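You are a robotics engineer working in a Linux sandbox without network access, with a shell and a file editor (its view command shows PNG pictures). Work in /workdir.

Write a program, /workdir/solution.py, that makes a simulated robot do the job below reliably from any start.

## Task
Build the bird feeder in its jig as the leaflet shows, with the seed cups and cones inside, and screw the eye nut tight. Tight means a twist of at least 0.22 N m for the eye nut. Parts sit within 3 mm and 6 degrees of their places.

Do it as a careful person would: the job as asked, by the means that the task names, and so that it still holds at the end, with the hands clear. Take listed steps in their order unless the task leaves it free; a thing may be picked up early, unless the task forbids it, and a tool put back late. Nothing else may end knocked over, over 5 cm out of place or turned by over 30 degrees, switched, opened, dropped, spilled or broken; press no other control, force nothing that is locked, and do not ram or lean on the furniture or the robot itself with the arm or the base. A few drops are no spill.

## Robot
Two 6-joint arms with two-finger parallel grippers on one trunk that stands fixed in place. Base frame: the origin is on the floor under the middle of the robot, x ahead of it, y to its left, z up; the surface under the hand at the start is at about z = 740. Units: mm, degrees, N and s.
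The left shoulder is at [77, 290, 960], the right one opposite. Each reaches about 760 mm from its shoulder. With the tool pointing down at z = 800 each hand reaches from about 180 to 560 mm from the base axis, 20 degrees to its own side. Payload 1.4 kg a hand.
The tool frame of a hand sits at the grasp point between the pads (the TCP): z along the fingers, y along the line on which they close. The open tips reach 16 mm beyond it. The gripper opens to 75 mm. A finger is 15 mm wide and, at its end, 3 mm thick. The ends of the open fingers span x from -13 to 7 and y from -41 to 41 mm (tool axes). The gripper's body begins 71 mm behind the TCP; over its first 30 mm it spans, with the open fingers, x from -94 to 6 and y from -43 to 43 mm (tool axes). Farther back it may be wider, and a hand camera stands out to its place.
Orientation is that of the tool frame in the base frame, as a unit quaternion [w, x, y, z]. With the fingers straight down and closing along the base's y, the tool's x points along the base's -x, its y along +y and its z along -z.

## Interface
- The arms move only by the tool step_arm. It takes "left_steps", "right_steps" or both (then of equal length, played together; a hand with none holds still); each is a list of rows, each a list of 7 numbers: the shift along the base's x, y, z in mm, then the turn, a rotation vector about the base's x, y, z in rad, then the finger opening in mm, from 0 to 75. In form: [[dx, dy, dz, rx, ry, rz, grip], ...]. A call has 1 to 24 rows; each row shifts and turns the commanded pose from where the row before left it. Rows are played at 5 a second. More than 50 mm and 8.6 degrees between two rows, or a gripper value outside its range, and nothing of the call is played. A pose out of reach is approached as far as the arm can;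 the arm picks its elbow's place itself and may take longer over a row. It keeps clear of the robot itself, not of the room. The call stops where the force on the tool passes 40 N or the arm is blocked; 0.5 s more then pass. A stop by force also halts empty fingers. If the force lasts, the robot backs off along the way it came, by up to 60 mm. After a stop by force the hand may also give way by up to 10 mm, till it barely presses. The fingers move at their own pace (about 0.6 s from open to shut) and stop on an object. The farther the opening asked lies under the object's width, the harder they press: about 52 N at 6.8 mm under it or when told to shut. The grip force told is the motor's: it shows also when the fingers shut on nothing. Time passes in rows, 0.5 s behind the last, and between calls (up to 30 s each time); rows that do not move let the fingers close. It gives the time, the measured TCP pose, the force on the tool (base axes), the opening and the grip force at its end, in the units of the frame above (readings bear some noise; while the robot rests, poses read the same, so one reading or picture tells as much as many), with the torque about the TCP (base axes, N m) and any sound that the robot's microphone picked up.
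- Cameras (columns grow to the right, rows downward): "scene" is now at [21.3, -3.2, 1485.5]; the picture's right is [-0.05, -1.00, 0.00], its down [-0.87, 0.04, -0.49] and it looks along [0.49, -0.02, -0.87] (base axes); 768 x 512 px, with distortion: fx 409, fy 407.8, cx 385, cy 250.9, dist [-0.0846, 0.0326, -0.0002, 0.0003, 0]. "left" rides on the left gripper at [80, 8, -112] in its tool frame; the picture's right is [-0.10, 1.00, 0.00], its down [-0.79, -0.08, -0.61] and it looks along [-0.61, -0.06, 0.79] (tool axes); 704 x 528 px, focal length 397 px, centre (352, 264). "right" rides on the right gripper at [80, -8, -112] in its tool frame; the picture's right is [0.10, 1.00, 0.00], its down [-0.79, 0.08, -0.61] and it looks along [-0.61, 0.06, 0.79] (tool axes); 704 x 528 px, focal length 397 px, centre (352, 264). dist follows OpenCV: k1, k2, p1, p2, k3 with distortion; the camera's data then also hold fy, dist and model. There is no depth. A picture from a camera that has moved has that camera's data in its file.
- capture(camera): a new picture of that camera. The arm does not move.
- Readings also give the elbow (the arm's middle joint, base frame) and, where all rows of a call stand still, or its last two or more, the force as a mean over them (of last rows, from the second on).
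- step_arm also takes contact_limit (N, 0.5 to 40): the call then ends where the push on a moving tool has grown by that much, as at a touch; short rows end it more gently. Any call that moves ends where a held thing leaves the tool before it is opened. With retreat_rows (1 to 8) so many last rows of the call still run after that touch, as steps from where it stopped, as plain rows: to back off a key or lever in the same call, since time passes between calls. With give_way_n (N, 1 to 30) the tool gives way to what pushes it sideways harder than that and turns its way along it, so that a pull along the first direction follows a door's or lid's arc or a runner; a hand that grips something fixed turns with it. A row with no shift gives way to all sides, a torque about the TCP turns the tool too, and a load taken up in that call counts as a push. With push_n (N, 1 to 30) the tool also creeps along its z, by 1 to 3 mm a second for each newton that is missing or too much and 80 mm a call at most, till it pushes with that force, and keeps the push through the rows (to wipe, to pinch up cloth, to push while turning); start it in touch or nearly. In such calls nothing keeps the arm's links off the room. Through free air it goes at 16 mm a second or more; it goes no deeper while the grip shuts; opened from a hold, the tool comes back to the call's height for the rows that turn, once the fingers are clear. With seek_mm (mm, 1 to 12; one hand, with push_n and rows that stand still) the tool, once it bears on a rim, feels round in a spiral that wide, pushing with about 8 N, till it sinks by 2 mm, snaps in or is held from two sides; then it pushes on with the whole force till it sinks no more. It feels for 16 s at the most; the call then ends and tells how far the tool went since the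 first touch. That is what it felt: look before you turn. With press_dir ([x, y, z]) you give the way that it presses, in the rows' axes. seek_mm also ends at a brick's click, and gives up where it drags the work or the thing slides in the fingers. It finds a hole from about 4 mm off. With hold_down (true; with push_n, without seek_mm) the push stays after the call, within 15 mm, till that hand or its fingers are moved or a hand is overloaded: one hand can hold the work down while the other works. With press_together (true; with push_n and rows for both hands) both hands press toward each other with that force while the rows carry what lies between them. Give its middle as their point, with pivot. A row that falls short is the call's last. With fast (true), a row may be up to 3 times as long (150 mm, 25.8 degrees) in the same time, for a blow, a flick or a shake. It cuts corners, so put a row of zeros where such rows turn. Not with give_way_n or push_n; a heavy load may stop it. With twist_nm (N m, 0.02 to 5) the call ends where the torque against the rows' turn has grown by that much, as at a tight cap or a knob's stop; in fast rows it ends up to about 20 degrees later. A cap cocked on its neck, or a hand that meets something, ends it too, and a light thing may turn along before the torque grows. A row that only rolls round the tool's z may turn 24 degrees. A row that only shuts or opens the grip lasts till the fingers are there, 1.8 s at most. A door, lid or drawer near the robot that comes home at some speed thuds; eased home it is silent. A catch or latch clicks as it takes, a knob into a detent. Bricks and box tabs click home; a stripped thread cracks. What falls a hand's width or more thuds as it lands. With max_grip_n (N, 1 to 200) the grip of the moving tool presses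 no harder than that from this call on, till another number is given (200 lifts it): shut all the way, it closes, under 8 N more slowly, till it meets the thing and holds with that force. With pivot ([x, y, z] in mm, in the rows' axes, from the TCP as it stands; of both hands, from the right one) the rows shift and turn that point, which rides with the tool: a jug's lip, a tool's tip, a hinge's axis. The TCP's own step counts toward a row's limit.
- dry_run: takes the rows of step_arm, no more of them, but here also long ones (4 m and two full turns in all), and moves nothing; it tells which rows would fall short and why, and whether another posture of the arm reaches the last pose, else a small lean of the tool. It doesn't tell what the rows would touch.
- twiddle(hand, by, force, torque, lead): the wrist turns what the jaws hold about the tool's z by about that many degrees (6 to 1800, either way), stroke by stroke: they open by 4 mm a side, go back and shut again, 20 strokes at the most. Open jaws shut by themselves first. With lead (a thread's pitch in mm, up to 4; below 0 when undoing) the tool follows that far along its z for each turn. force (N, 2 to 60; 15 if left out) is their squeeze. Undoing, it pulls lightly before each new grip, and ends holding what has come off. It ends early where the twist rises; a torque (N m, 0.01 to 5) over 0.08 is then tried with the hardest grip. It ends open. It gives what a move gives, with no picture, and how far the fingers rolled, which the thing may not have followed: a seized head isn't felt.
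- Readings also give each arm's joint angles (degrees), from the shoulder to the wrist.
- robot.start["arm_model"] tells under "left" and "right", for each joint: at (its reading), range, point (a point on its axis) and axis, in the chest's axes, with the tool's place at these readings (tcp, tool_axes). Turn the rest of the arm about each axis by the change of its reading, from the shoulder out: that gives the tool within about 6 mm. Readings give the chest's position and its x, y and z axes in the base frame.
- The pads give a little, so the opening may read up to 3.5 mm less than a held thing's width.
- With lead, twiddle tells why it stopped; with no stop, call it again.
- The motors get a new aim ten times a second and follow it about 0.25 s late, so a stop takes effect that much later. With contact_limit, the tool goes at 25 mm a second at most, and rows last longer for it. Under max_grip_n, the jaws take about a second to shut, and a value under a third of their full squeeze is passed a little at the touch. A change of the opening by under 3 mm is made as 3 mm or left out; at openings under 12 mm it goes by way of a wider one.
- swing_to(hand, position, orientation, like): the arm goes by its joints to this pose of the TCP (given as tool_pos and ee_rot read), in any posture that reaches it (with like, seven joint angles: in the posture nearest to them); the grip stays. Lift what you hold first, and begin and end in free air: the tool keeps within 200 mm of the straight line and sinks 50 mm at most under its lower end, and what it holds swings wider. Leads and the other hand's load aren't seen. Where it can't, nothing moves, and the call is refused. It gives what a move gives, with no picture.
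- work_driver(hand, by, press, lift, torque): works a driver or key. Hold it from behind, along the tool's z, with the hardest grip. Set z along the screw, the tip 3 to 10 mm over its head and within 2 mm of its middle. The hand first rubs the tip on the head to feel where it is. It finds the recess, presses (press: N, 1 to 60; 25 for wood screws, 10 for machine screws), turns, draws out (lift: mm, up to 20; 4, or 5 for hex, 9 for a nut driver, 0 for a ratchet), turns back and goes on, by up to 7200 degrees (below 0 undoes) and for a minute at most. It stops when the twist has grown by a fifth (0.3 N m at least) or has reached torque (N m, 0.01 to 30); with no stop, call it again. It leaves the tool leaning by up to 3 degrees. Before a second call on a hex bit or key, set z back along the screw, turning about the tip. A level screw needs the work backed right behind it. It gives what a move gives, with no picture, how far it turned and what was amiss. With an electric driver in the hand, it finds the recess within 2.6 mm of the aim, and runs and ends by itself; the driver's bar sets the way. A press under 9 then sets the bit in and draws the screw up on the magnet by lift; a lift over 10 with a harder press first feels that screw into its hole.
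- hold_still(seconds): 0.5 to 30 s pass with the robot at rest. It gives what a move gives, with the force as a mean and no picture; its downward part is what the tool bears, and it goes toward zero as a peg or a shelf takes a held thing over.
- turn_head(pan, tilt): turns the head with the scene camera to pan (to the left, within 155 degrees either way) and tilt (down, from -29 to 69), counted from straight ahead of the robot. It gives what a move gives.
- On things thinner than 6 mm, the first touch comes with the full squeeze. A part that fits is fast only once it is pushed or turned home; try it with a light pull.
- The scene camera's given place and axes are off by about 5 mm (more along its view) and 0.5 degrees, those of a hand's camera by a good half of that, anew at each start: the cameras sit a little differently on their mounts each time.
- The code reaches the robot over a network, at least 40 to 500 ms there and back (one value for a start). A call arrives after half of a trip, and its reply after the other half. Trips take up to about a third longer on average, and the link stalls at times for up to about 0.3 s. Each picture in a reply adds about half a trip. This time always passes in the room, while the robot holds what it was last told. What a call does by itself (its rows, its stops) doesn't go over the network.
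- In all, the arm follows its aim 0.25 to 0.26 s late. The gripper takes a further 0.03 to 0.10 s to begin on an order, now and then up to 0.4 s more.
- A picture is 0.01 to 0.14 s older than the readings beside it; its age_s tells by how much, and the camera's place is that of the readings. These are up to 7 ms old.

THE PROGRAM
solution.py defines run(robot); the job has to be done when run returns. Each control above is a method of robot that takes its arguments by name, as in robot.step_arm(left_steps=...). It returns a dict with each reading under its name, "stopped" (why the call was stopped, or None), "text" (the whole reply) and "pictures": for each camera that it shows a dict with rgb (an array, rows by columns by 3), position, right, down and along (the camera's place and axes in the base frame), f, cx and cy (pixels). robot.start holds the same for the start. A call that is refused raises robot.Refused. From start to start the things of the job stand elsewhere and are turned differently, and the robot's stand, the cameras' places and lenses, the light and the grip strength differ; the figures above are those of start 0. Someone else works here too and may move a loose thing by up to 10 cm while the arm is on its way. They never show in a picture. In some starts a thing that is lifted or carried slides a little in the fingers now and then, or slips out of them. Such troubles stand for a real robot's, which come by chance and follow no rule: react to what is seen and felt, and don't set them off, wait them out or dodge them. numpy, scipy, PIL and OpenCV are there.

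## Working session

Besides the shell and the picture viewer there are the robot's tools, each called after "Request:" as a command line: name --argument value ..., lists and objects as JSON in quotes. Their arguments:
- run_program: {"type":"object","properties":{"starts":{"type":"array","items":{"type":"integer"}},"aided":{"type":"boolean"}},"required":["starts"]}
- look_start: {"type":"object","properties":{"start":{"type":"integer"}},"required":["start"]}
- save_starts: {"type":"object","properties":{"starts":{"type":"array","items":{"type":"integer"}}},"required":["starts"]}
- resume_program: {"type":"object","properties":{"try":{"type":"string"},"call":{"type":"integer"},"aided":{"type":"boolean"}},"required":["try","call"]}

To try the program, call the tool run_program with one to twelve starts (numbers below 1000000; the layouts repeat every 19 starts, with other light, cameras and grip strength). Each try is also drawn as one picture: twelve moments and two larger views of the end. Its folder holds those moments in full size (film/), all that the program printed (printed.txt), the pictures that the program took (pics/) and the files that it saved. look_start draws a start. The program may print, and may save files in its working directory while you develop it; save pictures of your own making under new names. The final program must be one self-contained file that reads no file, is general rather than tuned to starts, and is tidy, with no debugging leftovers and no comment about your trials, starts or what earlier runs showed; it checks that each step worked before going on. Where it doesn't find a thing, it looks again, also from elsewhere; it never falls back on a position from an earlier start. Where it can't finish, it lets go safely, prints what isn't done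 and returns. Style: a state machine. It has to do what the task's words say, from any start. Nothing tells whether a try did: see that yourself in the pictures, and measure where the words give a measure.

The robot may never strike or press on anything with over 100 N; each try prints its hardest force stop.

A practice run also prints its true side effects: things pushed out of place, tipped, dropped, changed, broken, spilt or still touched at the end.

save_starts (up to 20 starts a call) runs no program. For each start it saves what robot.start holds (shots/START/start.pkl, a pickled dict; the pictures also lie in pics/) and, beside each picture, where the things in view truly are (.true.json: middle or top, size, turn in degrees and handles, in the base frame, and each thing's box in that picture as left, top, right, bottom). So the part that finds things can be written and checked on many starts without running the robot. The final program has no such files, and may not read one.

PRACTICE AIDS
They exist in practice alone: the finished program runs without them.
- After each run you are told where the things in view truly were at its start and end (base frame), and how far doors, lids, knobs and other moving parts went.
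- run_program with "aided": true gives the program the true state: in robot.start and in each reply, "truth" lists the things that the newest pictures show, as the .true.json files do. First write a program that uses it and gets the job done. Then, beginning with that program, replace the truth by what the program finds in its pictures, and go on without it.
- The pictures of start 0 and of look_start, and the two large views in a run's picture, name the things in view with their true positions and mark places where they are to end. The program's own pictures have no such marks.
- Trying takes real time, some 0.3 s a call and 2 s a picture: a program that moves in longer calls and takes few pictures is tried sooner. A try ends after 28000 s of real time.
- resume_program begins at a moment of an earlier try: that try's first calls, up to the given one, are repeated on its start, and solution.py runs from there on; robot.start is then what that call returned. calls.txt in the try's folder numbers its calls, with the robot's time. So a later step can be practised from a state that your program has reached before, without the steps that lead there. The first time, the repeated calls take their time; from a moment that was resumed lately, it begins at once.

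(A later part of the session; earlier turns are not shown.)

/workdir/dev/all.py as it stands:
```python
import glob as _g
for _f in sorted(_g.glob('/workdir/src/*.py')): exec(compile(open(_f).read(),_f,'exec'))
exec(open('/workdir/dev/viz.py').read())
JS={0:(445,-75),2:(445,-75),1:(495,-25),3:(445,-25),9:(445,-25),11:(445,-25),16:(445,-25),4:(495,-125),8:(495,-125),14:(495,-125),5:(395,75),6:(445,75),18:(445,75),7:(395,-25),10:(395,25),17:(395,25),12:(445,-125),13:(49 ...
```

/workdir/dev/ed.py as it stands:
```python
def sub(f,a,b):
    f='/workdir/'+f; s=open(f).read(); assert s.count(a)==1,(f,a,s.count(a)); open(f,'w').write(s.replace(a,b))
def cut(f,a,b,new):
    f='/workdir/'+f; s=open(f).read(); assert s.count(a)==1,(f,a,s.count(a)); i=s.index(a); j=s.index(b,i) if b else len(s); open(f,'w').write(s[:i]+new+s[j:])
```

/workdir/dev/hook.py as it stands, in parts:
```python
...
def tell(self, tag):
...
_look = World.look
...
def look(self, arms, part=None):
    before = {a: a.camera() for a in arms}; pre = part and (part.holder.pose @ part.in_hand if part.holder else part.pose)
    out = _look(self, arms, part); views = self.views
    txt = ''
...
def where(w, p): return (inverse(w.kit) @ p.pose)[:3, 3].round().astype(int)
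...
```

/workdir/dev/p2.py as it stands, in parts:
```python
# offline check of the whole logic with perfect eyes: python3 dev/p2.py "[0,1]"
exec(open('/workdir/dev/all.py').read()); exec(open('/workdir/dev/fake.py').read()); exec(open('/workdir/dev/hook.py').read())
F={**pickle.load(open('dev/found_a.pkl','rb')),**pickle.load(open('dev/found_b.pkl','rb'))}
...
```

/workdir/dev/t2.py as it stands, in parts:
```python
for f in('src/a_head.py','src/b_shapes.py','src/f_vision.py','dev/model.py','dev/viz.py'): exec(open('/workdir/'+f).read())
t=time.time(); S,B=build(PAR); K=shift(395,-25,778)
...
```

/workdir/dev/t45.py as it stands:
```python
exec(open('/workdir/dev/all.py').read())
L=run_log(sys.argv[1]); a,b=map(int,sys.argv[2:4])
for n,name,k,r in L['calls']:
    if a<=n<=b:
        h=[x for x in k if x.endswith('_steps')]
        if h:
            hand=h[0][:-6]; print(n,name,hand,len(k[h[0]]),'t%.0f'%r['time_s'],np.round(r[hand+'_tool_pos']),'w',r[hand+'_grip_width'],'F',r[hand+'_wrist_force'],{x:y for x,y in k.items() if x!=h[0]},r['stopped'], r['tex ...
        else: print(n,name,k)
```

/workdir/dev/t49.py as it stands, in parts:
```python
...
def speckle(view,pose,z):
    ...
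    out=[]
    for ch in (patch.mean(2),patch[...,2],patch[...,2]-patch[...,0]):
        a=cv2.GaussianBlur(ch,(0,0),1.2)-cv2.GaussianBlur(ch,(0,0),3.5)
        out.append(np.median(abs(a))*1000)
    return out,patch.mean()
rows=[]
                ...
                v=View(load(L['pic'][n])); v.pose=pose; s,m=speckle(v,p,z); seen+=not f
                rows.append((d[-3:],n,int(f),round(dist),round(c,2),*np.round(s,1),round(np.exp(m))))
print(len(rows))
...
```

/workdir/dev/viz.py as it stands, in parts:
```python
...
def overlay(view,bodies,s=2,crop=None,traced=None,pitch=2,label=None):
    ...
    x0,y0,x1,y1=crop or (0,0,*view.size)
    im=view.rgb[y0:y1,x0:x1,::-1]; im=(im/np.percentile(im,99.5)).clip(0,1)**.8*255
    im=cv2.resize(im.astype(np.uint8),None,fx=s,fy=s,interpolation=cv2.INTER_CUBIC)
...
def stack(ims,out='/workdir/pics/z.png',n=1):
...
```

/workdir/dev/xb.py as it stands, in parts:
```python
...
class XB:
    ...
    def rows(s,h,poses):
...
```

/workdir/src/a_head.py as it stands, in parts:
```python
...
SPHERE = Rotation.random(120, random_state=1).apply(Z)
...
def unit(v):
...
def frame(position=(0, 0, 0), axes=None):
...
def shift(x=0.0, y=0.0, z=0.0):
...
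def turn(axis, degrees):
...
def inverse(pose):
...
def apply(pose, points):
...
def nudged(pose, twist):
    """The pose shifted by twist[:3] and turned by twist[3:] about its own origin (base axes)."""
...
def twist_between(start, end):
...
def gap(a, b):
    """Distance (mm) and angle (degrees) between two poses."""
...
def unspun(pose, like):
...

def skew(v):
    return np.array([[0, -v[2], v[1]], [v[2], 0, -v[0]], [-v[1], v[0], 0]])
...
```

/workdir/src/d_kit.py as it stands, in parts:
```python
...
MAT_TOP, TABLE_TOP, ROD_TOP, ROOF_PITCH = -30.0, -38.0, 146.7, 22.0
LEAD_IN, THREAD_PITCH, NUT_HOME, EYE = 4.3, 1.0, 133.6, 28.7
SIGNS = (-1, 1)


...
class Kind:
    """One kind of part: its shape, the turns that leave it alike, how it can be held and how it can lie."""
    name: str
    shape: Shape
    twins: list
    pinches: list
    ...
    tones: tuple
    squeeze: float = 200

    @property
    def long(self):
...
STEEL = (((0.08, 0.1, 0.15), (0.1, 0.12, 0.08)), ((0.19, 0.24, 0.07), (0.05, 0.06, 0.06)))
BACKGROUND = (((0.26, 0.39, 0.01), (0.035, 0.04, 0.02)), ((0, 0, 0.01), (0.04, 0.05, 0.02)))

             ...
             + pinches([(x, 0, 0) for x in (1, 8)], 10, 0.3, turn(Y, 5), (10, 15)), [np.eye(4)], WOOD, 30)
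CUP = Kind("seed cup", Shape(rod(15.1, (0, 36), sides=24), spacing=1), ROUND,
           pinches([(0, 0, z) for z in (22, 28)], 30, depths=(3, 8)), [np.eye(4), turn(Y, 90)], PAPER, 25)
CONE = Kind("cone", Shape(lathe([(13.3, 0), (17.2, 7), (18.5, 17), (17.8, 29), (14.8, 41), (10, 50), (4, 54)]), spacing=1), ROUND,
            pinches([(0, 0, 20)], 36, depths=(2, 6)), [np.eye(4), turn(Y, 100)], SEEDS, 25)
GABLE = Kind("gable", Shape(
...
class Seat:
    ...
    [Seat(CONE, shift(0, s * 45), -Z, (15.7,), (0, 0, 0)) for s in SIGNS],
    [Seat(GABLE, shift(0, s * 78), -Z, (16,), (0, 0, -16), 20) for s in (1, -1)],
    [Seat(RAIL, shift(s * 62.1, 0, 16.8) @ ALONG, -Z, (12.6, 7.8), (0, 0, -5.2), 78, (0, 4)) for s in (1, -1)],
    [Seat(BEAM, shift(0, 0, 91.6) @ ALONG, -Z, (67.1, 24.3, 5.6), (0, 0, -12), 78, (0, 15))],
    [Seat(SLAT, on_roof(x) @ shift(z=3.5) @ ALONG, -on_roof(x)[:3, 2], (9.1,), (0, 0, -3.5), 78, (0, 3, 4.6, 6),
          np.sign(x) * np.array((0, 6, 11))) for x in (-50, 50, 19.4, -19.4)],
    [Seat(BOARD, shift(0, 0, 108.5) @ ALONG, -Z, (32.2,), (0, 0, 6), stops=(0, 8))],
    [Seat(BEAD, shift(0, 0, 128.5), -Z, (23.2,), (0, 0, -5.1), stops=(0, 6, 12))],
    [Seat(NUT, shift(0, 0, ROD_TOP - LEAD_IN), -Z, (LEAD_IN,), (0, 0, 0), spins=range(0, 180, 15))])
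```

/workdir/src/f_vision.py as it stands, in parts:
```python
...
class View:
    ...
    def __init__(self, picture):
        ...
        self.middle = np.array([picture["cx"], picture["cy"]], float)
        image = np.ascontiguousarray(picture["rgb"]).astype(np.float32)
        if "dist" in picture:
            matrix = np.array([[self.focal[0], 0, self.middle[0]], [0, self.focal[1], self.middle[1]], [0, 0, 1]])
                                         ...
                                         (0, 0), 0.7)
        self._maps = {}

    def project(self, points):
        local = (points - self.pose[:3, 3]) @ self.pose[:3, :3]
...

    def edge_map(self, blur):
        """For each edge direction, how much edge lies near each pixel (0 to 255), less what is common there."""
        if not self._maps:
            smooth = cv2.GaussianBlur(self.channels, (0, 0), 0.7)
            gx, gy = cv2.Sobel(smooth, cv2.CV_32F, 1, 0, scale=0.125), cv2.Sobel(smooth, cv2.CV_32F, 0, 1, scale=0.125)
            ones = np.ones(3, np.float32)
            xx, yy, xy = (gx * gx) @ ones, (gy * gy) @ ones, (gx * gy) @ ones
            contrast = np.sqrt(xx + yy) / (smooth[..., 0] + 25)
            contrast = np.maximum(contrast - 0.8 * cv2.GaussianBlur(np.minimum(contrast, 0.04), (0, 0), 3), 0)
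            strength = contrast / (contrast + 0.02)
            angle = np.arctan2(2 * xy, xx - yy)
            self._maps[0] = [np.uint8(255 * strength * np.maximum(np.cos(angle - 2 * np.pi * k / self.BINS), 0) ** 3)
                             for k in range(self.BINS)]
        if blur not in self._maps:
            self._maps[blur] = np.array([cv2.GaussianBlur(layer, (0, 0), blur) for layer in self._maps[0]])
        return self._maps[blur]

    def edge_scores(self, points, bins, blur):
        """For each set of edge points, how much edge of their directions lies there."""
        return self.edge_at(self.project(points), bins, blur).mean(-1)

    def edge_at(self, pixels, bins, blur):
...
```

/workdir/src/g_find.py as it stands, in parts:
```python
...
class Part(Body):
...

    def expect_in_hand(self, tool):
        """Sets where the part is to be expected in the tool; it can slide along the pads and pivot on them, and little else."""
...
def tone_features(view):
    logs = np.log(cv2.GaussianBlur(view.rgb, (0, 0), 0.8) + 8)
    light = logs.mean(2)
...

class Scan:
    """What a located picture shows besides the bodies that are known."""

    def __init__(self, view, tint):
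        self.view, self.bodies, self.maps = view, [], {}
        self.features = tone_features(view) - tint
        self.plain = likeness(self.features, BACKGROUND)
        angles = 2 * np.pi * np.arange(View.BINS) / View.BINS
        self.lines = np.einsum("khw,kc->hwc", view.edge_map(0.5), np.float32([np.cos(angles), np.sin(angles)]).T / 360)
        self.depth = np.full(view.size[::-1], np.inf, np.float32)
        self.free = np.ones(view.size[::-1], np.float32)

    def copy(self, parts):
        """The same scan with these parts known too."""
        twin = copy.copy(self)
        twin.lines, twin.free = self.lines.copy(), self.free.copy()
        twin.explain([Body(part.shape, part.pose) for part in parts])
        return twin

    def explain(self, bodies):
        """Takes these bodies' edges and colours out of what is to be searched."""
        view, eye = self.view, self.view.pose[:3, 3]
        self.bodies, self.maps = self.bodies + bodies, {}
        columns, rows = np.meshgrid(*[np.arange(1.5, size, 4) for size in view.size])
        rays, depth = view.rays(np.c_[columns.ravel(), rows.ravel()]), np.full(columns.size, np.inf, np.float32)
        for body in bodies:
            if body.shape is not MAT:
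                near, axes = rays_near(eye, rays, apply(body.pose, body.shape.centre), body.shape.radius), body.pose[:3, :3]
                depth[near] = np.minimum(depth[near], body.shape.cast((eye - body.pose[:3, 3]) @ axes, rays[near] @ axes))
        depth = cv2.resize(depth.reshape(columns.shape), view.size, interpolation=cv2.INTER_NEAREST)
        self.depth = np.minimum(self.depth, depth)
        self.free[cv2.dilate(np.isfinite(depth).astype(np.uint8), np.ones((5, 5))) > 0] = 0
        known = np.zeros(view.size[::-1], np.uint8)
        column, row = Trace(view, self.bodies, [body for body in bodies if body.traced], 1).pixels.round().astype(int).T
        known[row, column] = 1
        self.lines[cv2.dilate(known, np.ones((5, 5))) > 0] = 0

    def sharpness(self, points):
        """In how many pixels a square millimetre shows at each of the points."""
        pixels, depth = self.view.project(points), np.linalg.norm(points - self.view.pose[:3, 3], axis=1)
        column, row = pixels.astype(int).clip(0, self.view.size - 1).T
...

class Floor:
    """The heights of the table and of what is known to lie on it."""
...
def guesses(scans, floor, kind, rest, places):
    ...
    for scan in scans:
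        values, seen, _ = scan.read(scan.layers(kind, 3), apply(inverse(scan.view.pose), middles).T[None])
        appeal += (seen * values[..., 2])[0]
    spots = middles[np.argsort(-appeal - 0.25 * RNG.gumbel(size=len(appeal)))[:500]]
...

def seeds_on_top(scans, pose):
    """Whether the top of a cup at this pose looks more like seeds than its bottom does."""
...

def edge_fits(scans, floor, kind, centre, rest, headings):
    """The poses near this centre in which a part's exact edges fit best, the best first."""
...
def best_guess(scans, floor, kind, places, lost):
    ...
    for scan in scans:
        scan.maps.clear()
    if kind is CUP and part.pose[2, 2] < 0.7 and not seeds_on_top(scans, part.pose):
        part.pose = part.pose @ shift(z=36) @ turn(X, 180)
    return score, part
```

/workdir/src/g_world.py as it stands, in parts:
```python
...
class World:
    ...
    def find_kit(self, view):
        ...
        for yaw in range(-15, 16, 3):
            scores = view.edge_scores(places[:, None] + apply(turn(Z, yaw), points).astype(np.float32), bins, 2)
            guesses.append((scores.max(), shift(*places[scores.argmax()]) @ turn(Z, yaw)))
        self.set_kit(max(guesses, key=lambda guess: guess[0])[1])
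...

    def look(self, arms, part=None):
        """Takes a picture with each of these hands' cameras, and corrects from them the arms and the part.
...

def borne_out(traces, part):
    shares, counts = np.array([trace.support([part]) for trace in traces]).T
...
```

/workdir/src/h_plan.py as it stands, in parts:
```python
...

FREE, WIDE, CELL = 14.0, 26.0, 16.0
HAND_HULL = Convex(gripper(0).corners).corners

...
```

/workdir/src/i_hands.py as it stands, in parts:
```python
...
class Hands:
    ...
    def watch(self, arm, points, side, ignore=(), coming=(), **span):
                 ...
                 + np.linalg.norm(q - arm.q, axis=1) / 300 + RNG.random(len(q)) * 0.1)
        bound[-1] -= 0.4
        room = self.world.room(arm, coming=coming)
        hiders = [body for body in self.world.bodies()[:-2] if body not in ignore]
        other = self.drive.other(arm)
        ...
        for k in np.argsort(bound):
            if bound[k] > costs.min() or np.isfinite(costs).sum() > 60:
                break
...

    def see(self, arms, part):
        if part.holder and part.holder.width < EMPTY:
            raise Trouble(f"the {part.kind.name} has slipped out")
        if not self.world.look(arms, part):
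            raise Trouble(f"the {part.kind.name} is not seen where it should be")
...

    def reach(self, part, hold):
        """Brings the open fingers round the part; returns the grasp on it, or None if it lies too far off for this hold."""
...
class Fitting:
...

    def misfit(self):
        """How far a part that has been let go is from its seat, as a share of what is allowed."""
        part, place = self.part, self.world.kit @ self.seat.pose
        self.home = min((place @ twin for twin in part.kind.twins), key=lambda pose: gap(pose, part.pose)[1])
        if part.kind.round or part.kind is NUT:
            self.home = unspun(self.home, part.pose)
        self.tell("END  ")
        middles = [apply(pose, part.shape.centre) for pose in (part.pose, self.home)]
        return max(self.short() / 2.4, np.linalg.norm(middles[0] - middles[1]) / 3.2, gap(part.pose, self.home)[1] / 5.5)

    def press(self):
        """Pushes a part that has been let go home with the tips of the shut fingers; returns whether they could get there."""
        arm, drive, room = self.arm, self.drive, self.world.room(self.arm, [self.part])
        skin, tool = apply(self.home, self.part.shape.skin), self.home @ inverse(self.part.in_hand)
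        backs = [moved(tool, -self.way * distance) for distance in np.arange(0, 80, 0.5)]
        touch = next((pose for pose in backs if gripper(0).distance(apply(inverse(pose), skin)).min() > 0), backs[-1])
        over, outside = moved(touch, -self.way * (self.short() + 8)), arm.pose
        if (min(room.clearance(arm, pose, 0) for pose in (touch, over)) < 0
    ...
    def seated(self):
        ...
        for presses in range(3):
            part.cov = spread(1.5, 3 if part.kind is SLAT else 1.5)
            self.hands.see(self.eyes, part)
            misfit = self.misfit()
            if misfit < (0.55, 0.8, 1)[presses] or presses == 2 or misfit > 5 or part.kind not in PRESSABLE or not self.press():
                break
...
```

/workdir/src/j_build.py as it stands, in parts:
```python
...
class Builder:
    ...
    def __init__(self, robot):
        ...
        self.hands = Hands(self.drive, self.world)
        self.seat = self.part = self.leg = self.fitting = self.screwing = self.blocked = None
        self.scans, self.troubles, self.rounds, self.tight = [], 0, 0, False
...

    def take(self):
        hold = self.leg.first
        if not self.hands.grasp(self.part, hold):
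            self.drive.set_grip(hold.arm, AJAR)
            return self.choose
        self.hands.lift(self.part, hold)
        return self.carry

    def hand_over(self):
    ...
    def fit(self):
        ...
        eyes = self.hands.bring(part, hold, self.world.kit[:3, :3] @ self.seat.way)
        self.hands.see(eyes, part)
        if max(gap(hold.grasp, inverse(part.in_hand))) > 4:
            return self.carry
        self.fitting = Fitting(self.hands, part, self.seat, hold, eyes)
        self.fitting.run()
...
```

View /workdir/pics/z.png

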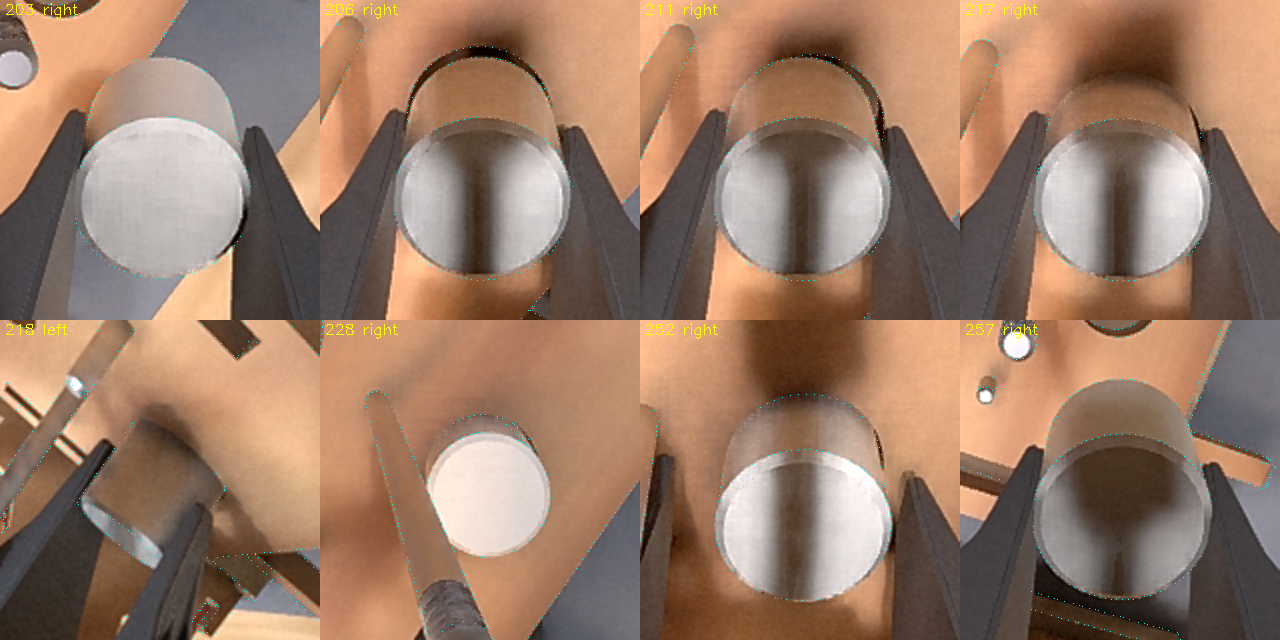

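```bash
cd /workdir; python - <<'E'
s=open('dev/t49.py').read()
a=s.index('    for ch in'); b=s.index('    return out')
s=s[:a]+'''    for sg,ch in ((1.4,patch[...,2]),(1.4,patch[...,2]-patch[...,0]),(2,patch[...,2]-patch[...,0])):
        g=cv2.GaussianBlur(ch,(0,0),sg)
        H=np.moveaxis(np.array([np.gradient(x) for x in np.gradient(g)]),(0,1),(2,3))[3:-3,3:-3]
        out.append(np.median(abs(np.linalg.eigvalsh(H)).min(-1))*1000)
'''+s[b:]
s=s.replace("np.round(s,1)","np.round(s,2)")
open('dev/t49.py','w').write(s)
E
python dev/t49.py
```

```text
155
116 146 1 180 0.49 1.03 0.53 0.28 118
116 148 1 156 0.63 0.92 0.48 0.22 119
116 152 1 148 0.61 0.52 0.34 0.15 155
116 155 1 148 0.53 1.17 0.63 0.34 95
116 157 1 147 0.53 0.74 0.43 0.22 113
116 163 1 184 0.37 0.81 0.68 0.33 90
116 194 1 188 0.96 0.26 0.16 0.06 180
116 196 1 156 0.93 0.5 0.18 0.08 152
116 200 1 151 0.92 0.59 0.17 0.07 138
116 203 1 150 0.92 0.73 0.18 0.09 143
116 204 1 245 -0.23 1.46 1.02 0.93 84
116 206 1 149 0.92 2.39 0.86 0.53 66
116 211 1 149 0.92 2.55 0.78 0.44 65
116 217 1 149 0.92 2.43 0.81 0.41 69
116 218 1 234 0.22 2.11 1.18 1.01 86
116 228 1 219 0.98 0.28 0.16 0.07 199
116 229 1 236 0.25 1.55 0.57 0.42 172
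116 249 1 265 1.0 0.34 0.19 0.1 189
116 252 1 152 0.89 2.25 0.92 0.55 68
116 257 1 149 0.93 3.65 1.79 1.4 53
0 160 0.2 1 min [1.53 0.8  0.73] med [1.53 0.8  0.73]
0 160 0.75 17 min [5.68 3.38 2.02] med [7.07 4.53 2.97]
160 230 0.2 1 min [5.77 3.07 2.05] med [5.77 3.07 2.05]
160 230 0.45 12 min [4.99 3.05 1.68] med [7.12 4.82 2.91]
160 230 0.75 30 min [5.23 3.25 2.01] med [5.79 3.76 2.3 ]
230 300 0.2 9 min [2.9  1.53 1.17] med [3.58 1.88 1.44]
230 300 0.45 3 min [6.35 3.81 2.4 ] med [6.38 3.89 2.48]
230 300 0.75 1 min [6.62 4.2  2.42] med [6.62 4.2  2.42]
300 420 0.2 3 min [4.89 2.48 1.64] med [5.24 2.79 1.86]
300 420 0.75 12 min [4.08 2.43 1.65] med [5.83 3.29 2.13]
```

```bash
cd /workdir; cat > /tmp/e1.py <<'E'
exec(open('/workdir/dev/ed.py').read())
K='src/d_kit.py'
sub(K,'LEAD_IN, THREAD_PITCH, NUT_HOME, EYE = 4.3, 1.0, 133.6, 28.7','LEAD_IN, THREAD_PITCH, NUT_HOME, EYE = 4.3, 1.0, 136.3, 28.7')
sub(K,'''    """One kind of part: its shape, the turns that leave it alike, how it can be held and how it can lie."""''',
'''    """One kind of part: its shape, the turns that leave it alike, how it can be held and how it can lie.

    The blur is the factor by which a fit of its edges is less certain than their number suggests.
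    """''')
sub(K,'''    squeeze: float = 200
''','''    squeeze: float = 200
    blur: float = 20
''')
sub(K,'''lathe([(13.3, 0), (17.2, 7), (18.5, 17), (17.8, 29), (14.8, 41), (10, 50), (4, 54)]), spacing=1), ROUND,
            pinches([(0, 0, 20)], 36, depths=(2, 6)), [np.eye(4), turn(Y, 100)], SEEDS, 25)''',
'''lathe([(12.4, 0), (17.3, 7), (19.1, 17), (18.3, 29), (15.3, 41), (10.5, 50), (4, 54.3)]), spacing=1), ROUND,
            pinches([(0, 0, 20)], 37, depths=(2, 6)), [np.eye(4), turn(Y, 100)], SEEDS, 25, 400)''')
sub(K,'Seat(GABLE, shift(0, s * 78), -Z, (16,)','Seat(GABLE, shift(0, s * 78, 0.8), -Z, (15.2,)')
sub(K,'shift(s * 62.1, 0, 16.8)','shift(s * 62.1, 0, 17.2)')
sub(K,'shift(0, 0, 91.6) @ ALONG, -Z, (67.1, 24.3, 5.6)','shift(0, 0, 92.5) @ ALONG, -Z, (66.2, 24.3, 5.6)')
sub(K,'Seat(SLAT, on_roof(x) @ shift(z=3.5)','Seat(SLAT, shift(z=1) @ on_roof(x) @ shift(z=3.5)')
sub(K,'shift(0, 0, 108.5) @ ALONG, -Z, (32.2,)','shift(0, 0, 110.1) @ ALONG, -Z, (30.6,)')
sub(K,'shift(0, 0, 128.5), -Z, (23.2,)','shift(0, 0, 130.7), -Z, (21.1,)')

sub('src/a_head.py','''def skew(v):''','''def blend(expected, doubt, seen, blur):
    """The pose between one that is expected and one that is seen, each with its covariance."""
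    return nudged(expected, doubt @ np.linalg.solve(doubt + blur, twist_between(expected, seen)))


def skew(v):''')

F='src/g_find.py'
cut(F,'def seeds_on_top(scans, pose):','def edge_fits(','''def speckle(view, pose):
    """How much the colour of a small patch at this pose varies in both directions, as that of seeds does but not a shadow's."""
    grid = np.stack(np.meshgrid(*[np.arange(-8, 8.1, 0.5)] * 2, [0]), -1)[:, :, 0]
    logs = np.log(view.sample(view.rgb, view.project(apply(pose, grid))) + 8)
    tone = cv2.GaussianBlur(logs[..., 2] - logs[..., 0], (0, 0), 1.4)
    bends = np.array([np.gradient(slope) for slope in np.gradient(tone)]).T[3:-3, 3:-3]
    return 1000 * np.median(abs(np.linalg.eigvalsh(bends)).min(-1))


''')
sub(F,'''    if kind is CUP and part.pose[2, 2] < 0.7 and not seeds_on_top(scans, part.pose):
        part.pose = part.pose @ shift(z=36) @ turn(X, 180)
''','')
sub(F,'''    def expect_in_hand(self, tool):''','''    def turn_round(self, flip):
        self.pose = self.pose @ flip
        if self.holder:
            self.in_hand, self.gripped = self.in_hand @ flip, self.gripped @ flip

    def expect_in_hand(self, tool):''')

W='src/g_world.py'
cut(W,'    def look(self, arms, part=None):','def borne_out(','''    def look(self, arms, part=None, hoped=()):
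        """Takes a picture with each of these hands' cameras, and corrects from them the arms and the part.

        The part is also tried in the poses that are hoped for. Returns whether the pictures bear it out.
        """
        self.views = views = {arm: self.capture(arm.hand) for arm in arms}
        for arm, view in views.items():
            arm.stands_at(view.told @ inverse(arm.told_mount))
        bodies, priors, ties, adrift = self.bodies(), {}, [], []
        landmarks = [body for body in bodies if body.traced and body is not part]
        for arm, view in views.items():
            view.pose, view.cov, _ = arm.camera()
            priors[view] = view.pose
            trace = Trace(view, bodies, landmarks)
            if len(trace.owner) > 60:
                view.pose = nudged(view.pose, -search([trace], landmarks, view.pose[:3, 3], 1.5 * view.cov + spread(0.8, 0.15), 600))
                adjust([Trace(view, bodies, landmarks)], [view], (2, 1.4, 1), priors=priors)
            else:
                adrift.append(view)
        focus = [part] if part else []
        if part:
            before, main = part.pose, views[part.holder or arms[0]]
            if part.holder:
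                part.expect_in_hand(main.pose @ inverse(part.holder.mount))
            elif main in adrift:
                carry = lever(part.pose[:3, 3] - main.pose[:3, 3])
                part.cov = part.cov + carry @ main.cov @ carry.T
            priors[part] = self.match(part, [view for view in views.values() if view is main or view not in adrift], bodies, hoped)
            doubt, relative = part.cov, inverse(main.pose) @ priors[part]
            if part.holder:
                ties.append((main, part, relative, doubt))
                part.cov = None
            for view in set(adrift) - {main}:
                view.pose = nudged(view.pose, -search([Trace(view, bodies, focus, 2)], focus, view.pose[:3, 3], 3 * view.cov))
        for widths in ((2, 1.4, 1), (1.2, 1, 0.8, 0.8)):
            traces = [Trace(view, bodies, traced, pitch) for view in views.values() for traced, pitch in ((landmarks, 4), (focus, 2))]
            covs = adjust(traces, [*views.values(), *focus], widths, ties, priors)
        for arm, view in views.items():
            arm.learn(view.pose, covs[view])
        if not part:
            return True
        self.support, part.cov = borne_out(traces, part), doubt
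        if self.support < SEEN:
            part.pose = before
            return False
        part.cov = part.kind.blur * adjust(traces[1::2], focus, (0.8,))[part]
        expected = main.pose @ relative if part.holder else priors[part]
        part.pose = blend(expected, doubt, unspun(part.pose, expected) if part.kind.round else part.pose, part.cov)
        if part.holder:
            part.in_hand = part.holder.mount @ inverse(main.pose) @ part.pose
        return True

    @staticmethod
    def match(part, views, bodies, hoped):
        """Brings the part onto its edges, searching more widely if they are not where it should be.

        Returns the pose round which it was found, and leaves the part with the covariance that allowed for it.
        """
        expected, doubt, fits = part.pose, part.cov, []
        for start, widening in [(pose, 1) for pose in hoped] + [(expected, widening) for widening in (1, 3, 6)]:
            part.pose, part.cov = start, doubt * widening ** 2
            part.pose = nudged(start, search([Trace(view, bodies, [part], 2) for view in views], [part], start[:3, 3], part.cov))
            traces = [Trace(view, bodies, [part], 2) for view in views]
            adjust(traces, [part], (2, 1.4, 1, 1), priors={part: start})
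            fits.append((borne_out(traces, part) - 0.02 * (widening + (start is expected)), part.pose, part.cov, start))
            if start is expected and max(fit[0] for fit in fits) > (0.5 if part.kind is CONE else 0.6):
                break
        _, part.pose, part.cov, start = max(fits, key=lambda fit: fit[0])
        return start

    def sort_ends(self, cup):
        """Turns a cup's noted pose round if the newest pictures show seeds at its bottom or none at its top.

        Returns whether one of them shows an end well enough to tell.
        """
        hiders, flip = [body for body in self.bodies() if body is not cup], shift(z=CUP_HEIGHT) @ turn(X, 180)
        for view, (end, top) in itertools.product(self.views.values(), ((cup.pose @ shift(z=CUP_HEIGHT + 1), True), (cup.pose @ turn(X, 180), False))):
            facing = unit(view.pose[:3, 3] - end[:3, 3]) @ end[:3, 2]
            if facing > 0.45 and in_picture(view.pose, apply(end, SPHERE * (10, 10, 0)), hiders).mean() > 0.9:
                if (speckle(view, end) > 1.6) != top:
                    cup.turn_round(flip)
                return True
        return False


''')
sub(K,'SIGNS = (-1, 1)\n','CUP_HEIGHT = 36.0\nSIGNS = (-1, 1)\n')
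sub(K,'rod(15.1, (0, 36), sides=24)','rod(15.1, (0, CUP_HEIGHT), sides=24)')

H='src/i_hands.py'
sub(H,'''        bound[-1] -= 0.4
''','''        bound[-1] -= 0.4
        bound[(poses[:, 2, :3] @ HAND_HULL.T).min(1) + poses[:, 2, 3] < OVER_STRAYS] = np.inf
''')
sub(H,'''            if bound[k] > costs.min() or''','''            if bound[k] >= costs.min() or''')
sub('src/h_plan.py','FREE, WIDE, CELL = 14.0, 26.0, 16.0\n','FREE, WIDE, CELL, OVER_STRAYS = 14.0, 26.0, 16.0, TABLE_HEIGHT + 72\n')
sub(H,'''    def see(self, arms, part):''','''    def see(self, arms, part, hoped=()):''')
sub(H,'''        if not self.world.look(arms, part):''','''        if not self.world.look(arms, part, hoped):''')
sub(H,'''    def reach(self, part, hold):''','''    def inspect(self, part, arm):
        """Looks at a part that lies about from a safe height, since it may have been moved; at a cup, for its seeds too."""
        for eye in (arm, self.drive.other(arm)):
            if self.watch(eye, apply(part.pose, part.shape.skin[::5]), part.pose[:3, 2] if part.kind is CUP else Z, [part]):
                self.see_where([eye], part)
                if part.kind is not CUP or self.world.sort_ends(part):
                    return

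    def reach(self, part, hold):''')
cut(H,'    def misfit(self):','    def press(self):','''    def misfit(self):
        """Looks how far a part that has been let go is from its seat, as a share of what is allowed."""
        part = self.part
        part.cov = spread(1.5, 3 if part.kind is SLAT else 1.5)
        self.hands.see(self.eyes, part, [self.nearest_home()])
        self.home = self.nearest_home()
        part.pose = blend(self.home, spread(3, 4), part.pose, part.cov)
        self.tell("END  ")
        middles = [apply(pose, part.shape.centre) for pose in (part.pose, self.home)]
        return max(self.short() / 2.4, np.linalg.norm(middles[0] - middles[1]) / 3.2, gap(part.pose, self.home)[1] / 5.5)

    def nearest_home(self):
        part = self.part
        home = min((self.world.kit @ self.seat.pose @ twin for twin in part.kind.twins), key=lambda pose: gap(pose, part.pose)[1])
        return unspun(home, part.pose) if part.kind.round or part.kind is NUT else home

''')
sub(H,'''            part.cov = spread(1.5, 3 if part.kind is SLAT else 1.5)
            self.hands.see(self.eyes, part)
            misfit = self.misfit()
''','''            misfit = self.misfit()
''')
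B='src/j_build.py'
sub(B,'''        self.seat = self.part = self.leg = self.fitting = self.screwing = self.blocked = None''','''        self.seat = self.part = self.leg = self.fitting = self.screwing = self.blocked = self.just_seen = None''')
sub(B,'''    def take(self):
        hold = self.leg.first
        if not''','''    def take(self):
        hold, noted = self.leg.first, self.part.pose
        if self.part in self.world.strays() and self.part is not self.just_seen:
            self.hands.inspect(self.part, hold.arm)
            self.just_seen = self.part
            if max(gap(noted, self.part.pose)) > 6:
                return self.choose
        if not''')
sub(B,'''        self.hands.see(eyes, part)
        if max(''','''        self.hands.see(eyes, part)
        if part.kind is CUP:
            self.world.sort_ends(part)
        if max(''')
sub('dev/hook.py','def look(self, arms, part=None):','def look(self, arms, part=None, hoped=()):')
sub('dev/hook.py','_look(self, arms, part)','_look(self, arms, part, hoped)')
E
python /tmp/e1.py; cat dev/p2.py; cat dev/fake.py | head -70; grep wall runs/025_start116/printed.txt
```

```text
# offline check of the whole logic with perfect eyes: python3 dev/p2.py "[0,1]"
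exec(open('/workdir/dev/all.py').read()); exec(open('/workdir/dev/fake.py').read()); exec(open('/workdir/dev/hook.py').read())
F={**pickle.load(open('dev/found_a.pkl','rb')),**pickle.load(open('dev/found_b.pkl','rb'))}
def flook(self,arms,part=None): self.refresh(); return True
World.look=flook; Fitting.tell=lambda *a:None
_note=note
def note(*a):
    if a[0] not in ('shut','nut','turned'): _note(*a)
_grasp=Hands.grasp
def fgrasp(self,part,hold):
    self.drive.robot.min_width[hold.arm.hand]=hold.width-1
    ok=_grasp(self,part,hold)
    if ok: part.grip(hold.arm,nudged(np.eye(4),RNG.normal(0,(1.3,.2,.9,.003,.02,.003)))@part.in_hand)
    return ok
Hands.grasp=fgrasp
_let=Hands.let_go
def flet(self,part,hold):
    self.drive.robot.min_width[hold.arm.hand]=0; return _let(self,part,hold)
Hands.let_go=flet
_seated=Fitting.seated; _rd=Screwing.run_down; EMPTY=-1
Screwing.run_down=lambda s:(_rd(s),setattr(s.nut,"pose",s.nut.pose@shift(z=-4)),s.height()>NUT_HOME+1)[2]; Screwing.tighten=lambda s:True
def fseated(self):
    self.part.pose=min((self.world.kit@self.seat.pose@t for t in self.part.kind.twins),key=lambda p:gap(p,self.part.pose)[1]); return _seated(self)
Fitting.seated=fseated; World.shows=lambda *a:True
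Builder.survey=lambda self:self.choose
def setup(n):
    r=Fake(n%19); b=Builder(r); w=b.world; rng=np.random.default_rng(n); w.set_kit(shift(*JS[n%19]+rng.normal(0,4,2)*(n>18),778)); w.missing=[]
    for a in b.drive.arms:
        if n>18: a.state[:6]=rng.normal(0,(.6,.6,.7,2.2,1.8,1.8)); a.state[18:20]=rng.normal(0,6,2)
    for name,p in F[n%19+19]:
        k=KINDS[name]; w.parts.append(Part(k.shape,w.kit@p,spread(1,1),False,k))
    for a in b.drive.arms: b.hands.park(a); b.drive.set_grip(a,AJAR)
    return b
if __name__=='__main__':
  for n in eval(sys.argv[1]):
    t=time.time(); b=setup(n); print('=====',n,JS[n%19],flush=True); b.run(b.choose); print('open',len(b.open_seats()),'calls',b.robot.n,'sim %.0f'%b.robot.t,'cpu %.0f'%(time.time()-t),flush=True)
class Fake:
    class Refused(Exception): pass
    def __init__(s,n):
        s.start=pickle.load(open('/workdir/shots/%d/start.pkl'%n,'rb')); s.T={h:read_pose(s.start,h) for h in HANDS}; s.w={h:75. for h in HANDS}; s.t=0; s.n=0; s.min_width={h:0 for h in HANDS}
    def reply(s):
        r={'stopped':None,'text':'','time_s':s.t}
        for h in HANDS:
            r[h+'_tool_pos']=s.T[h][:3,3].copy(); r[h+'_ee_rot']=np.roll(Rotation.from_matrix(s.T[h][:3,:3]).as_quat(),1); r[h+'_grip_width']=s.w[h]; r[h+'_wrist_force']=[0,0,0]; r[h+'_moment']=[0,0,0]
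        return r
    def step_arm(s,left_steps=(),right_steps=(),**k):
        s.n+=1
        for h,rows in zip(HANDS,(left_steps,right_steps)):
            assert len(rows)<=24
            for r in rows:
                r=np.array(r); assert np.linalg.norm(r[:3])<=50 and np.degrees(np.linalg.norm(r[3:6]))<=8.6,r
                s.T[h]=nudged(s.T[h],r[:6]); s.w[h]=max(r[6],s.min_width[h]); s.t+=.2
                if slack(joints_for(h,s.T[h]))<-1: print('   FAKE: out of reach',joints_for(h,s.T[h]))
        s.t+=.6
        return s.reply()
    def turn_head(s,**k): return s.reply()
def fake_world(n):
    r=Fake(n); d=Drive(r); w=World(r,d); w.set_kit(shift(*JS[n%19],778)); return r,d,w,Hands(d,w)
wall 6684 {'step_arm': 5103, 'capture': 551} cpu 360 MB 577
```

```bash
cd /workdir; cat > dev/t50.py <<'E'
import pickle,sys,re,numpy as np
for d in sys.argv[1:]:
    L=pickle.load(open(d+'/log.pkl','rb')); T={}; t=0; rows={}; R=0; cap=0; C={}
    for n,name,k,r in L['calls']:
        t=r.get('time_s',t); T[n]=t
        R+=max([len(v) for a,v in k.items() if a.endswith('_steps')],default=0); rows[n]=R; cap+=name=='capture'; C[n]=cap
    marks=[(int(m.group(3)),m.group(1),m.group(2)) for m in re.finditer(r'== take ([a-z ]+) \[.*?for (\d+) call (\d+)',open(d+'/printed.txt').read())]
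    marks=[(1,'start','')]+marks+[(n,'end','')]
    print(d,'t',t,'calls',n,'rows',R,'caps',cap)
    print('; '.join('%s%s %.0fs/%dc/%dr/%dp'%(a[1][-4:],a[2],T[b[0]]-T[a[0]],b[0]-a[0],rows[b[0]]-rows[a[0]],C[b[0]]-C[a[0]]) for a,b in zip(marks,marks[1:])))
E
python dev/t50.py runs/025_start116 runs/025_start108; python dev/t45.py runs/025_start108 500 529 | cut -c1-90
```

```text
runs/025_start116 t 3274.9 calls 1464 rows 8723 caps 421
tart 26s/25c/61r/13p; erch0 77s/28c/173r/11p; erch1 65s/29c/192r/11p; erch2 68s/30c/195r/11p; erch3 61s/30c/169r/11p;  cup4 75s/21c/116r/6p;  cup4 87s/25c/171r/6p;  cup4 142s/57c/433r/20p;  cup4 148s/54c/445r/18p;  cup4 64s/23c/153r/6p;  cup4 73s/33c/219r/11p;  cup5 79s/29c/220r/7p; cone6 87s/32c/226r/11p; cone7 38s/14c/76r/5p; cone7 74s/30c/199r/11p; able8 99s/40c/305r/15p; able9 81s/37c/253r/15p; rail10 82s/35c/240r/15p; rail11 81s/35c/238r/15p; beam12 106s/48c/319r/21p; slat13 84s/33c/252r/11p; slat14 105s/42c/345r/13p; slat15 81s/34c/249r/13p; slat16 109s/45c/285r/18p; oard17 57s/27c/157r/11p; acer18 75s/29c/183r/11p;  nut19 18s/6c/38r/1p;  nut19 52s/20c/89r/6p;  nut19 1076s/572c/2708r/98p
runs/025_start108 t 3144.0 calls 1220 rows 7049 caps 448
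tart 21s/23c/45r/12p; erch0 127s/28c/181r/11p; erch1 76s/31c/213r/11p; erch2 70s/30c/199r/11p; erch3 75s/37c/193r/14p;  cup4 73s/31c/201r/11p;  cup5 94s/33c/273r/9p; cone6 46s/20c/123r/7p; cone6 113s/45c/335r/13p; cone6 12s/5c/22r/1p; cone6 517s/216c/979r/81p; able8 62s/29c/167r/11p; able9 90s/38c/265r/15p; rail10 54s/22c/125r/6p; rail10 186s/68c/625r/25p; rail11 100s/45c/296r/18p; beam12 145s/58c/459r/21p; slat13 120s/46c/379r/17p; slat14 178s/80c/500r/28p; slat14 984s/334c/1458r/126p
500 capture {'camera': 'right'}
501 step_arm right 9 t1228 [ 458. -125.  877.] w 14.5 F [0.4, 0.7, 0.9] {} None 
502 step_arm right 1 t1230 [ 458. -125.  877.] w 29.6 F [0.7, 0.2, -0.1] {} None 
503 capture {'camera': 'right'}
504 step_arm right 12 t1233 [ 490. -122.  844.] w 29.6 F [-2.2, -0.7, 0.1] {'contact_limit
505 capture {'camera': 'right'}
506 step_arm right 14 t1238 [ 491. -125.  839.] w 29.6 F [1.0, 0.5, -0.2] {} None 
507 step_arm right 12 t1241 [ 494. -125.  840.] w 29.6 F [0.3, -0.8, -0.4] {} None 
508 step_arm right 1 t1242 [ 494. -125.  840.] w 11.6 F [0.4, -0.3, -0.3] {'max_grip_n': 2
509 step_arm right 8 t1245 [ 494. -126.  881.] w 11.6 F [0.8, 1.1, -2.8] {} None 
510 capture {'camera': 'right'}
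511 step_arm right 17 t1251 [456. 102. 902.] w 11.6 F [-3.2, -2.3, -0.8] {} None 
512 step_arm left 15 t1256 [498. 186. 890.] w 13.9 F [-2.5, -0.9, 0.1] {} None 
513 capture {'camera': 'right'}
514 capture {'camera': 'left'}
515 step_arm right 6 t1260 [454. 102. 878.] w 11.6 F [-0.3, 0.5, 0.2] {'contact_limit': 15
516 capture {'camera': 'right'}
517 capture {'camera': 'left'}
518 step_arm right 12 t1265 [453. 103. 876.] w 11.6 F [1.0, 0.3, -0.6] {} None 
519 step_arm right 18 t1270 [453. 103. 869.] w 11.6 F [2.4, 3.1, -0.9] {} None 
520 capture {'camera': 'right'}
521 capture {'camera': 'left'}
522 step_arm right 17 t1275 [454. 103. 860.] w 11.6 F [1.4, 2.2, 0.7] {} None 
523 step_arm right 12 t1278 [454. 102. 860.] w 11.6 F [0.6, 1.4, 2.3] {} None 
524 step_arm right 2 t1280 [455. 102. 861.] w 11.6 F [1.4, 3.9, 1.9] {} None 
525 step_arm right 1 t1281 [456. 103. 863.] w 20.6 F [-1.7, -1.7, -0.9] {} None 
526 step_arm right 9 t1284 [422. 101. 900.] w 20.6 F [0.9, 1.8, 0.2] {} None 
527 capture {'camera': 'right'}
528 capture {'camera': 'left'}
529 step_arm right 1 t1287 [422. 100. 900.] w 14.5 F [-0.5, 0.1, -1.0] {} None 
```

```bash
cd /workdir; export OMP_NUM_THREADS=1; cat > /tmp/e2.py <<'E'
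exec(open('/workdir/dev/ed.py').read())
V='src/f_vision.py'
sub(V,'''        image = np.ascontiguousarray(picture["rgb"]).astype(np.float32)
''','''        image = np.ascontiguousarray(picture["rgb"], np.uint8)
''')
sub(V,'''        self._maps = {}

    def project''','''        self.maps = {}

    def project''')
cut(V,'    def edge_map(self, blur):','    def edge_scores(','''    def edge_map(self, blur):
        """For each edge direction, how much edge lies near each pixel (0 to 255), less what is common there."""
        if not self.maps:
            smooth = cv2.GaussianBlur(self.channels, (0, 0), 0.7)
            gx, gy = cv2.Sobel(smooth, cv2.CV_32F, 1, 0, scale=0.125), cv2.Sobel(smooth, cv2.CV_32F, 0, 1, scale=0.125)
            ones = np.ones(3, np.float32)
            xx, yy, xy = (gx * gx) @ ones, (gy * gy) @ ones, (gx * gy) @ ones
            contrast = np.sqrt(xx + yy) / (smooth[..., 0] + 25)
            contrast = np.maximum(contrast - 0.8 * cv2.GaussianBlur(np.minimum(contrast, 0.04), (0, 0), 3), 0)
            strength = contrast / (contrast + 0.02)
            angle = np.arctan2(2 * xy, xx - yy)
            self.maps[0] = [np.uint8(255 * strength * np.maximum(np.cos(angle - 2 * np.pi * k / self.BINS), 0) ** 3)
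                            for k in range(self.BINS)]
        if blur not in self.maps:
            self.maps[blur] = np.array([cv2.GaussianBlur(layer, (0, 0), blur) for layer in self.maps[0]])
        return self.maps[blur]

    def drop_blurred_maps(self):
        self.maps = {blur: layers for blur, layers in self.maps.items() if not blur}

''')
F='src/g_find.py'
sub(F,'''    logs = np.log(cv2.GaussianBlur(view.rgb, (0, 0), 0.8) + 8)''','''    logs = np.log(cv2.GaussianBlur(np.float32(view.rgb), (0, 0), 0.8) + 8)''')
sub(F,'''    logs = np.log(view.sample(view.rgb, view.project(apply(pose, grid))) + 8)''','''    logs = np.log(view.sample(np.float32(view.rgb), view.project(apply(pose, grid))) + 8)''')
cut(F,'class Scan:','class Floor:','''class Scan:
    """What a located picture shows besides the bodies that are known."""

    def __init__(self, view, tint):
        self.view, self.bodies = view, []
        features = tone_features(view) - tint
        plain = 0.7 * likeness(features, BACKGROUND) + 0.16
        self.suits = {tones: np.int8(60 * np.log((likeness(features, tones) + 0.1) / plain)) for tones in TONES}
        angles = 2 * np.pi * np.arange(View.BINS) / View.BINS
        lines = np.einsum("khw,kc->hwc", view.edge_map(0.5), np.float32([np.cos(angles), np.sin(angles)]).T)
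        self.lines = np.int8((lines / 3.6).round().clip(-127, 127))
        self.depth = np.full(view.size[::-1], 9999, np.int16)
        self.taken = np.zeros(view.size[::-1], bool)
        view.drop_blurred_maps()

    def copy(self, parts):
        """The same scan with these parts known too."""
        twin = copy.copy(self)
        twin.lines, twin.taken = self.lines.copy(), self.taken.copy()
        twin.explain([Body(part.shape, part.pose) for part in parts])
        return twin

    def explain(self, bodies):
        """Takes these bodies' edges and colours out of what is to be searched."""
        view, eye = self.view, self.view.pose[:3, 3]
        self.bodies = self.bodies + bodies
        columns, rows = np.meshgrid(*[np.arange(1.5, size, 4) for size in view.size])
        rays, depth = view.rays(np.c_[columns.ravel(), rows.ravel()]), np.full(columns.size, 9999.0)
        for body in bodies:
            if body.shape is not MAT:
                near, axes = rays_near(eye, rays, apply(body.pose, body.shape.centre), body.shape.radius), body.pose[:3, :3]
                depth[near] = np.minimum(depth[near], body.shape.cast((eye - body.pose[:3, 3]) @ axes, rays[near] @ axes))
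        depth = cv2.resize(np.int16(depth).reshape(columns.shape), view.size, interpolation=cv2.INTER_NEAREST)
        self.depth = np.minimum(self.depth, depth)
        self.taken |= cv2.dilate(np.uint8(depth < 9999), np.ones((5, 5))) > 0
        known = np.zeros(view.size[::-1], np.uint8)
        column, row = Trace(view, self.bodies, [body for body in bodies if body.traced], 1).pixels.round().astype(int).T
        known[row, column] = 1
        self.lines[cv2.dilate(known, np.ones((5, 5))) > 0] = 0

    def sharpness(self, points):
        """In how many pixels a square millimetre shows at each of the points."""
        pixels, depth = self.view.project(points), np.linalg.norm(points - self.view.pose[:3, 3], axis=1)
        column, row = pixels.astype(int).clip(0, self.view.size - 1).T
        return self.view.inside(pixels, 15) * (depth < self.depth[row, column] + 4) * (self.view.focal[0] / depth) ** 2

    def read(self, points, blur, kind=None):
        """The blurred edge directions (doubled), or how well the colour suits a kind, at these points.

        The points are n x 3 x m, in the camera's frame. Also returns whether each can be seen, and its place in the picture.
        """
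        view = self.view
        flat = points[:, :2] / np.maximum(points[:, 2:], 1)
        column, row = ((flat[:, k] * float(view.focal[k]) + float(view.middle[k]) + 0.5).clip(0, view.size[k] - 1).astype(np.int32)
                       for k in (0, 1))
        seen = ((column > 1) & (column < view.size[0] - 2) & (row > 1) & (row < view.size[1] - 2)
                & (np.sqrt((points ** 2).sum(1)) < self.depth[row, column] + 4))
        top, left = (max(each.min(initial=500) - 3 * blur, 0) for each in (row, column))
        window = np.s_[top:row.max(initial=top) + 3 * blur, left:column.max(initial=left) + 3 * blur]
        if kind:
            layer = np.minimum(self.suits[kind.tones][window] / np.float32(120), ~self.taken[window])
        else:
            layer = self.lines[window] * np.float32(blur ** 0.7 / 100)
        return cv2.GaussianBlur(layer, (0, 0), blur)[row - top, column - left], seen, flat

    def score(self, kind, poses, blur):
        """How strongly the picture speaks for a part of this kind at each of the poses; blur is in mm."""
        if len(poses) > 1000:
            return np.concatenate([self.score(kind, some, blur) for some in np.array_split(poses, 2)])
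        place, direction, first, second, smooth, inner = kind.template
        local = (inverse(self.view.pose) @ poses).astype(np.float32)
        axes, origin = local[:, :3, :3], local[:, :3, 3:]
        scale = self.view.focal[0] / max(self.view.pose[2, 3] - TABLE_HEIGHT, 150) / 1.15
        blur = max(round(blur * scale), 1)
        values, seen, _ = self.read(axes @ inner.T.astype(np.float32) + origin, blur, kind)
        scores = (values * seen).mean(1)
        rows = np.flatnonzero(seen.any(1))
        axes, origin = axes[rows], origin[rows]
        eye = -(origin.transpose(0, 2, 1) @ axes)[:, 0]
        facing = [(eye @ normal.T - (place * normal).sum(1)) / np.linalg.norm(eye, axis=1, keepdims=True) for normal in (first, second)]
        shown = np.where(smooth, abs(facing[0] + facing[1]) < 0.55, np.where(facing[0] * facing[1] < 0, 1, 0.4 * (facing[0] > 0)))
        values, seen, flat = self.read(axes @ place.T + origin, blur)
        heading = axes @ direction.T
        dx, dy = (heading[:, k] - flat[:, k] * heading[:, 2] for k in (0, 1))
        length = np.sqrt(dx * dx + dy * dy) + 1e-6
        agreement = (values[..., 0] * (dx * dx - dy * dy) + values[..., 1] * 2 * dx * dy) / length * np.where(smooth, 1, -1)
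        scores[rows] += 1.5 * (shown * seen * (agreement - 0.12 * length)).sum(1) / (shown * length).sum(1)
        return scores * min(scale, 1.0) ** 0.5


''')
sub(F,'''        values, seen, _ = scan.read(scan.layers(kind, 3), apply(inverse(scan.view.pose), middles).T[None])
        appeal += (seen * values[..., 2])[0]''','''        values, seen, _ = scan.read(apply(inverse(scan.view.pose), middles).T[None], 3, kind)
        appeal += (seen * values)[0]''')
sub(F,'''        scan.maps.clear()''','''        scan.view.drop_blurred_maps()''')
sub('src/d_kit.py','BACKGROUND = (((','TONES = (WOOD, RED, GREEN, SEEDS, PAPER, STEEL)\nBACKGROUND = (((')
sub('src/g_world.py','''            scores = view.edge_scores(places[:, None] + apply(turn(Z, yaw), points).astype(np.float32), bins, 2)
''','''            scores = np.concatenate([view.edge_scores(some[:, None] + apply(turn(Z, yaw), points), bins, 2)
                                     for some in np.array_split(places, 20)])
''')
E
python /tmp/e2.py; sed -i 's/im=view.rgb\[y0:y1,x0:x1,::-1\];/im=np.float32(view.rgb[y0:y1,x0:x1,::-1]);/' dev/viz.py; sed -i "s/^s=b.wake().*/s=b.wake(); rss('wake'); s=s(); rss('survey'); b.world.take_stock(b.scans,b.table_places(5)); rss('search'); print(time.time()-t,[(p.kind.name,round(p.score,1),where(b.world,p)) for p in b.world.strays()]); b.scans=[]; s=b.choose/" dev/t51.py; python dev/t51.py runs/025_start116 2>&1 | cut -c1-600; grep -m1 survey runs/025_start116/printed.txt
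```

```text
np cv2 43 peak 43
scipy 82 peak 81
src 96 peak 97
builder 112 peak 112
wake 166 peak 187
      look l#18 d13.5/2.2
      look l#20 d0.8/0.2
      look r#22 d5.8/3.9
      look r#24 d2.8/0.4
survey 203 peak 214
search 238 peak 237
10.018180847167969 [('ridge board', np.float64(5.7), array([ 40, 437, -28])), ('ridge beam', np.float64(3.6), array([  41, -358,   -8])), ('spacer', np.float64(2.9), array([ -55, -406,  -25])), ('seed cup', np.float64(2.9), array([-90, 467, -23])), ('cone', np.float64(2.7), array([-159, -104,  -31])), ('eye nut', np.float64(2.7), array([  34, -425,  -27])), ('cone', np.float64(2.6), array([-182,   85,  -30]))]
   == take perch [-128  142  -17] for 0 call 24 cost 5.2 right g [ 7.5  0.  13.3] z [ 0.3  0.  -0.9] [ 0.3  0.  -0.9] stop 0 sl 43  1s
choose 238 peak 237
grasps 238 peak 237
grippers 249 peak 249
   survey [('board', 5.7, 40, 437, -28, 7), (' beam', 3.4, 41, -358, -8, 1), ('pacer', 3.0, -55, -406, -25, 0), ('d cup', 2.9, -90, 467, -23, 92), ('cone', 2.9, -160, -104, -30, 1), ('cone', 2.8, -182, 83, -29, 1), ('e nut', 2.4, 34, -425, -27, 106), ('d cup', 1.6, 3, -225, -2, 91)] missing [] 66s
```

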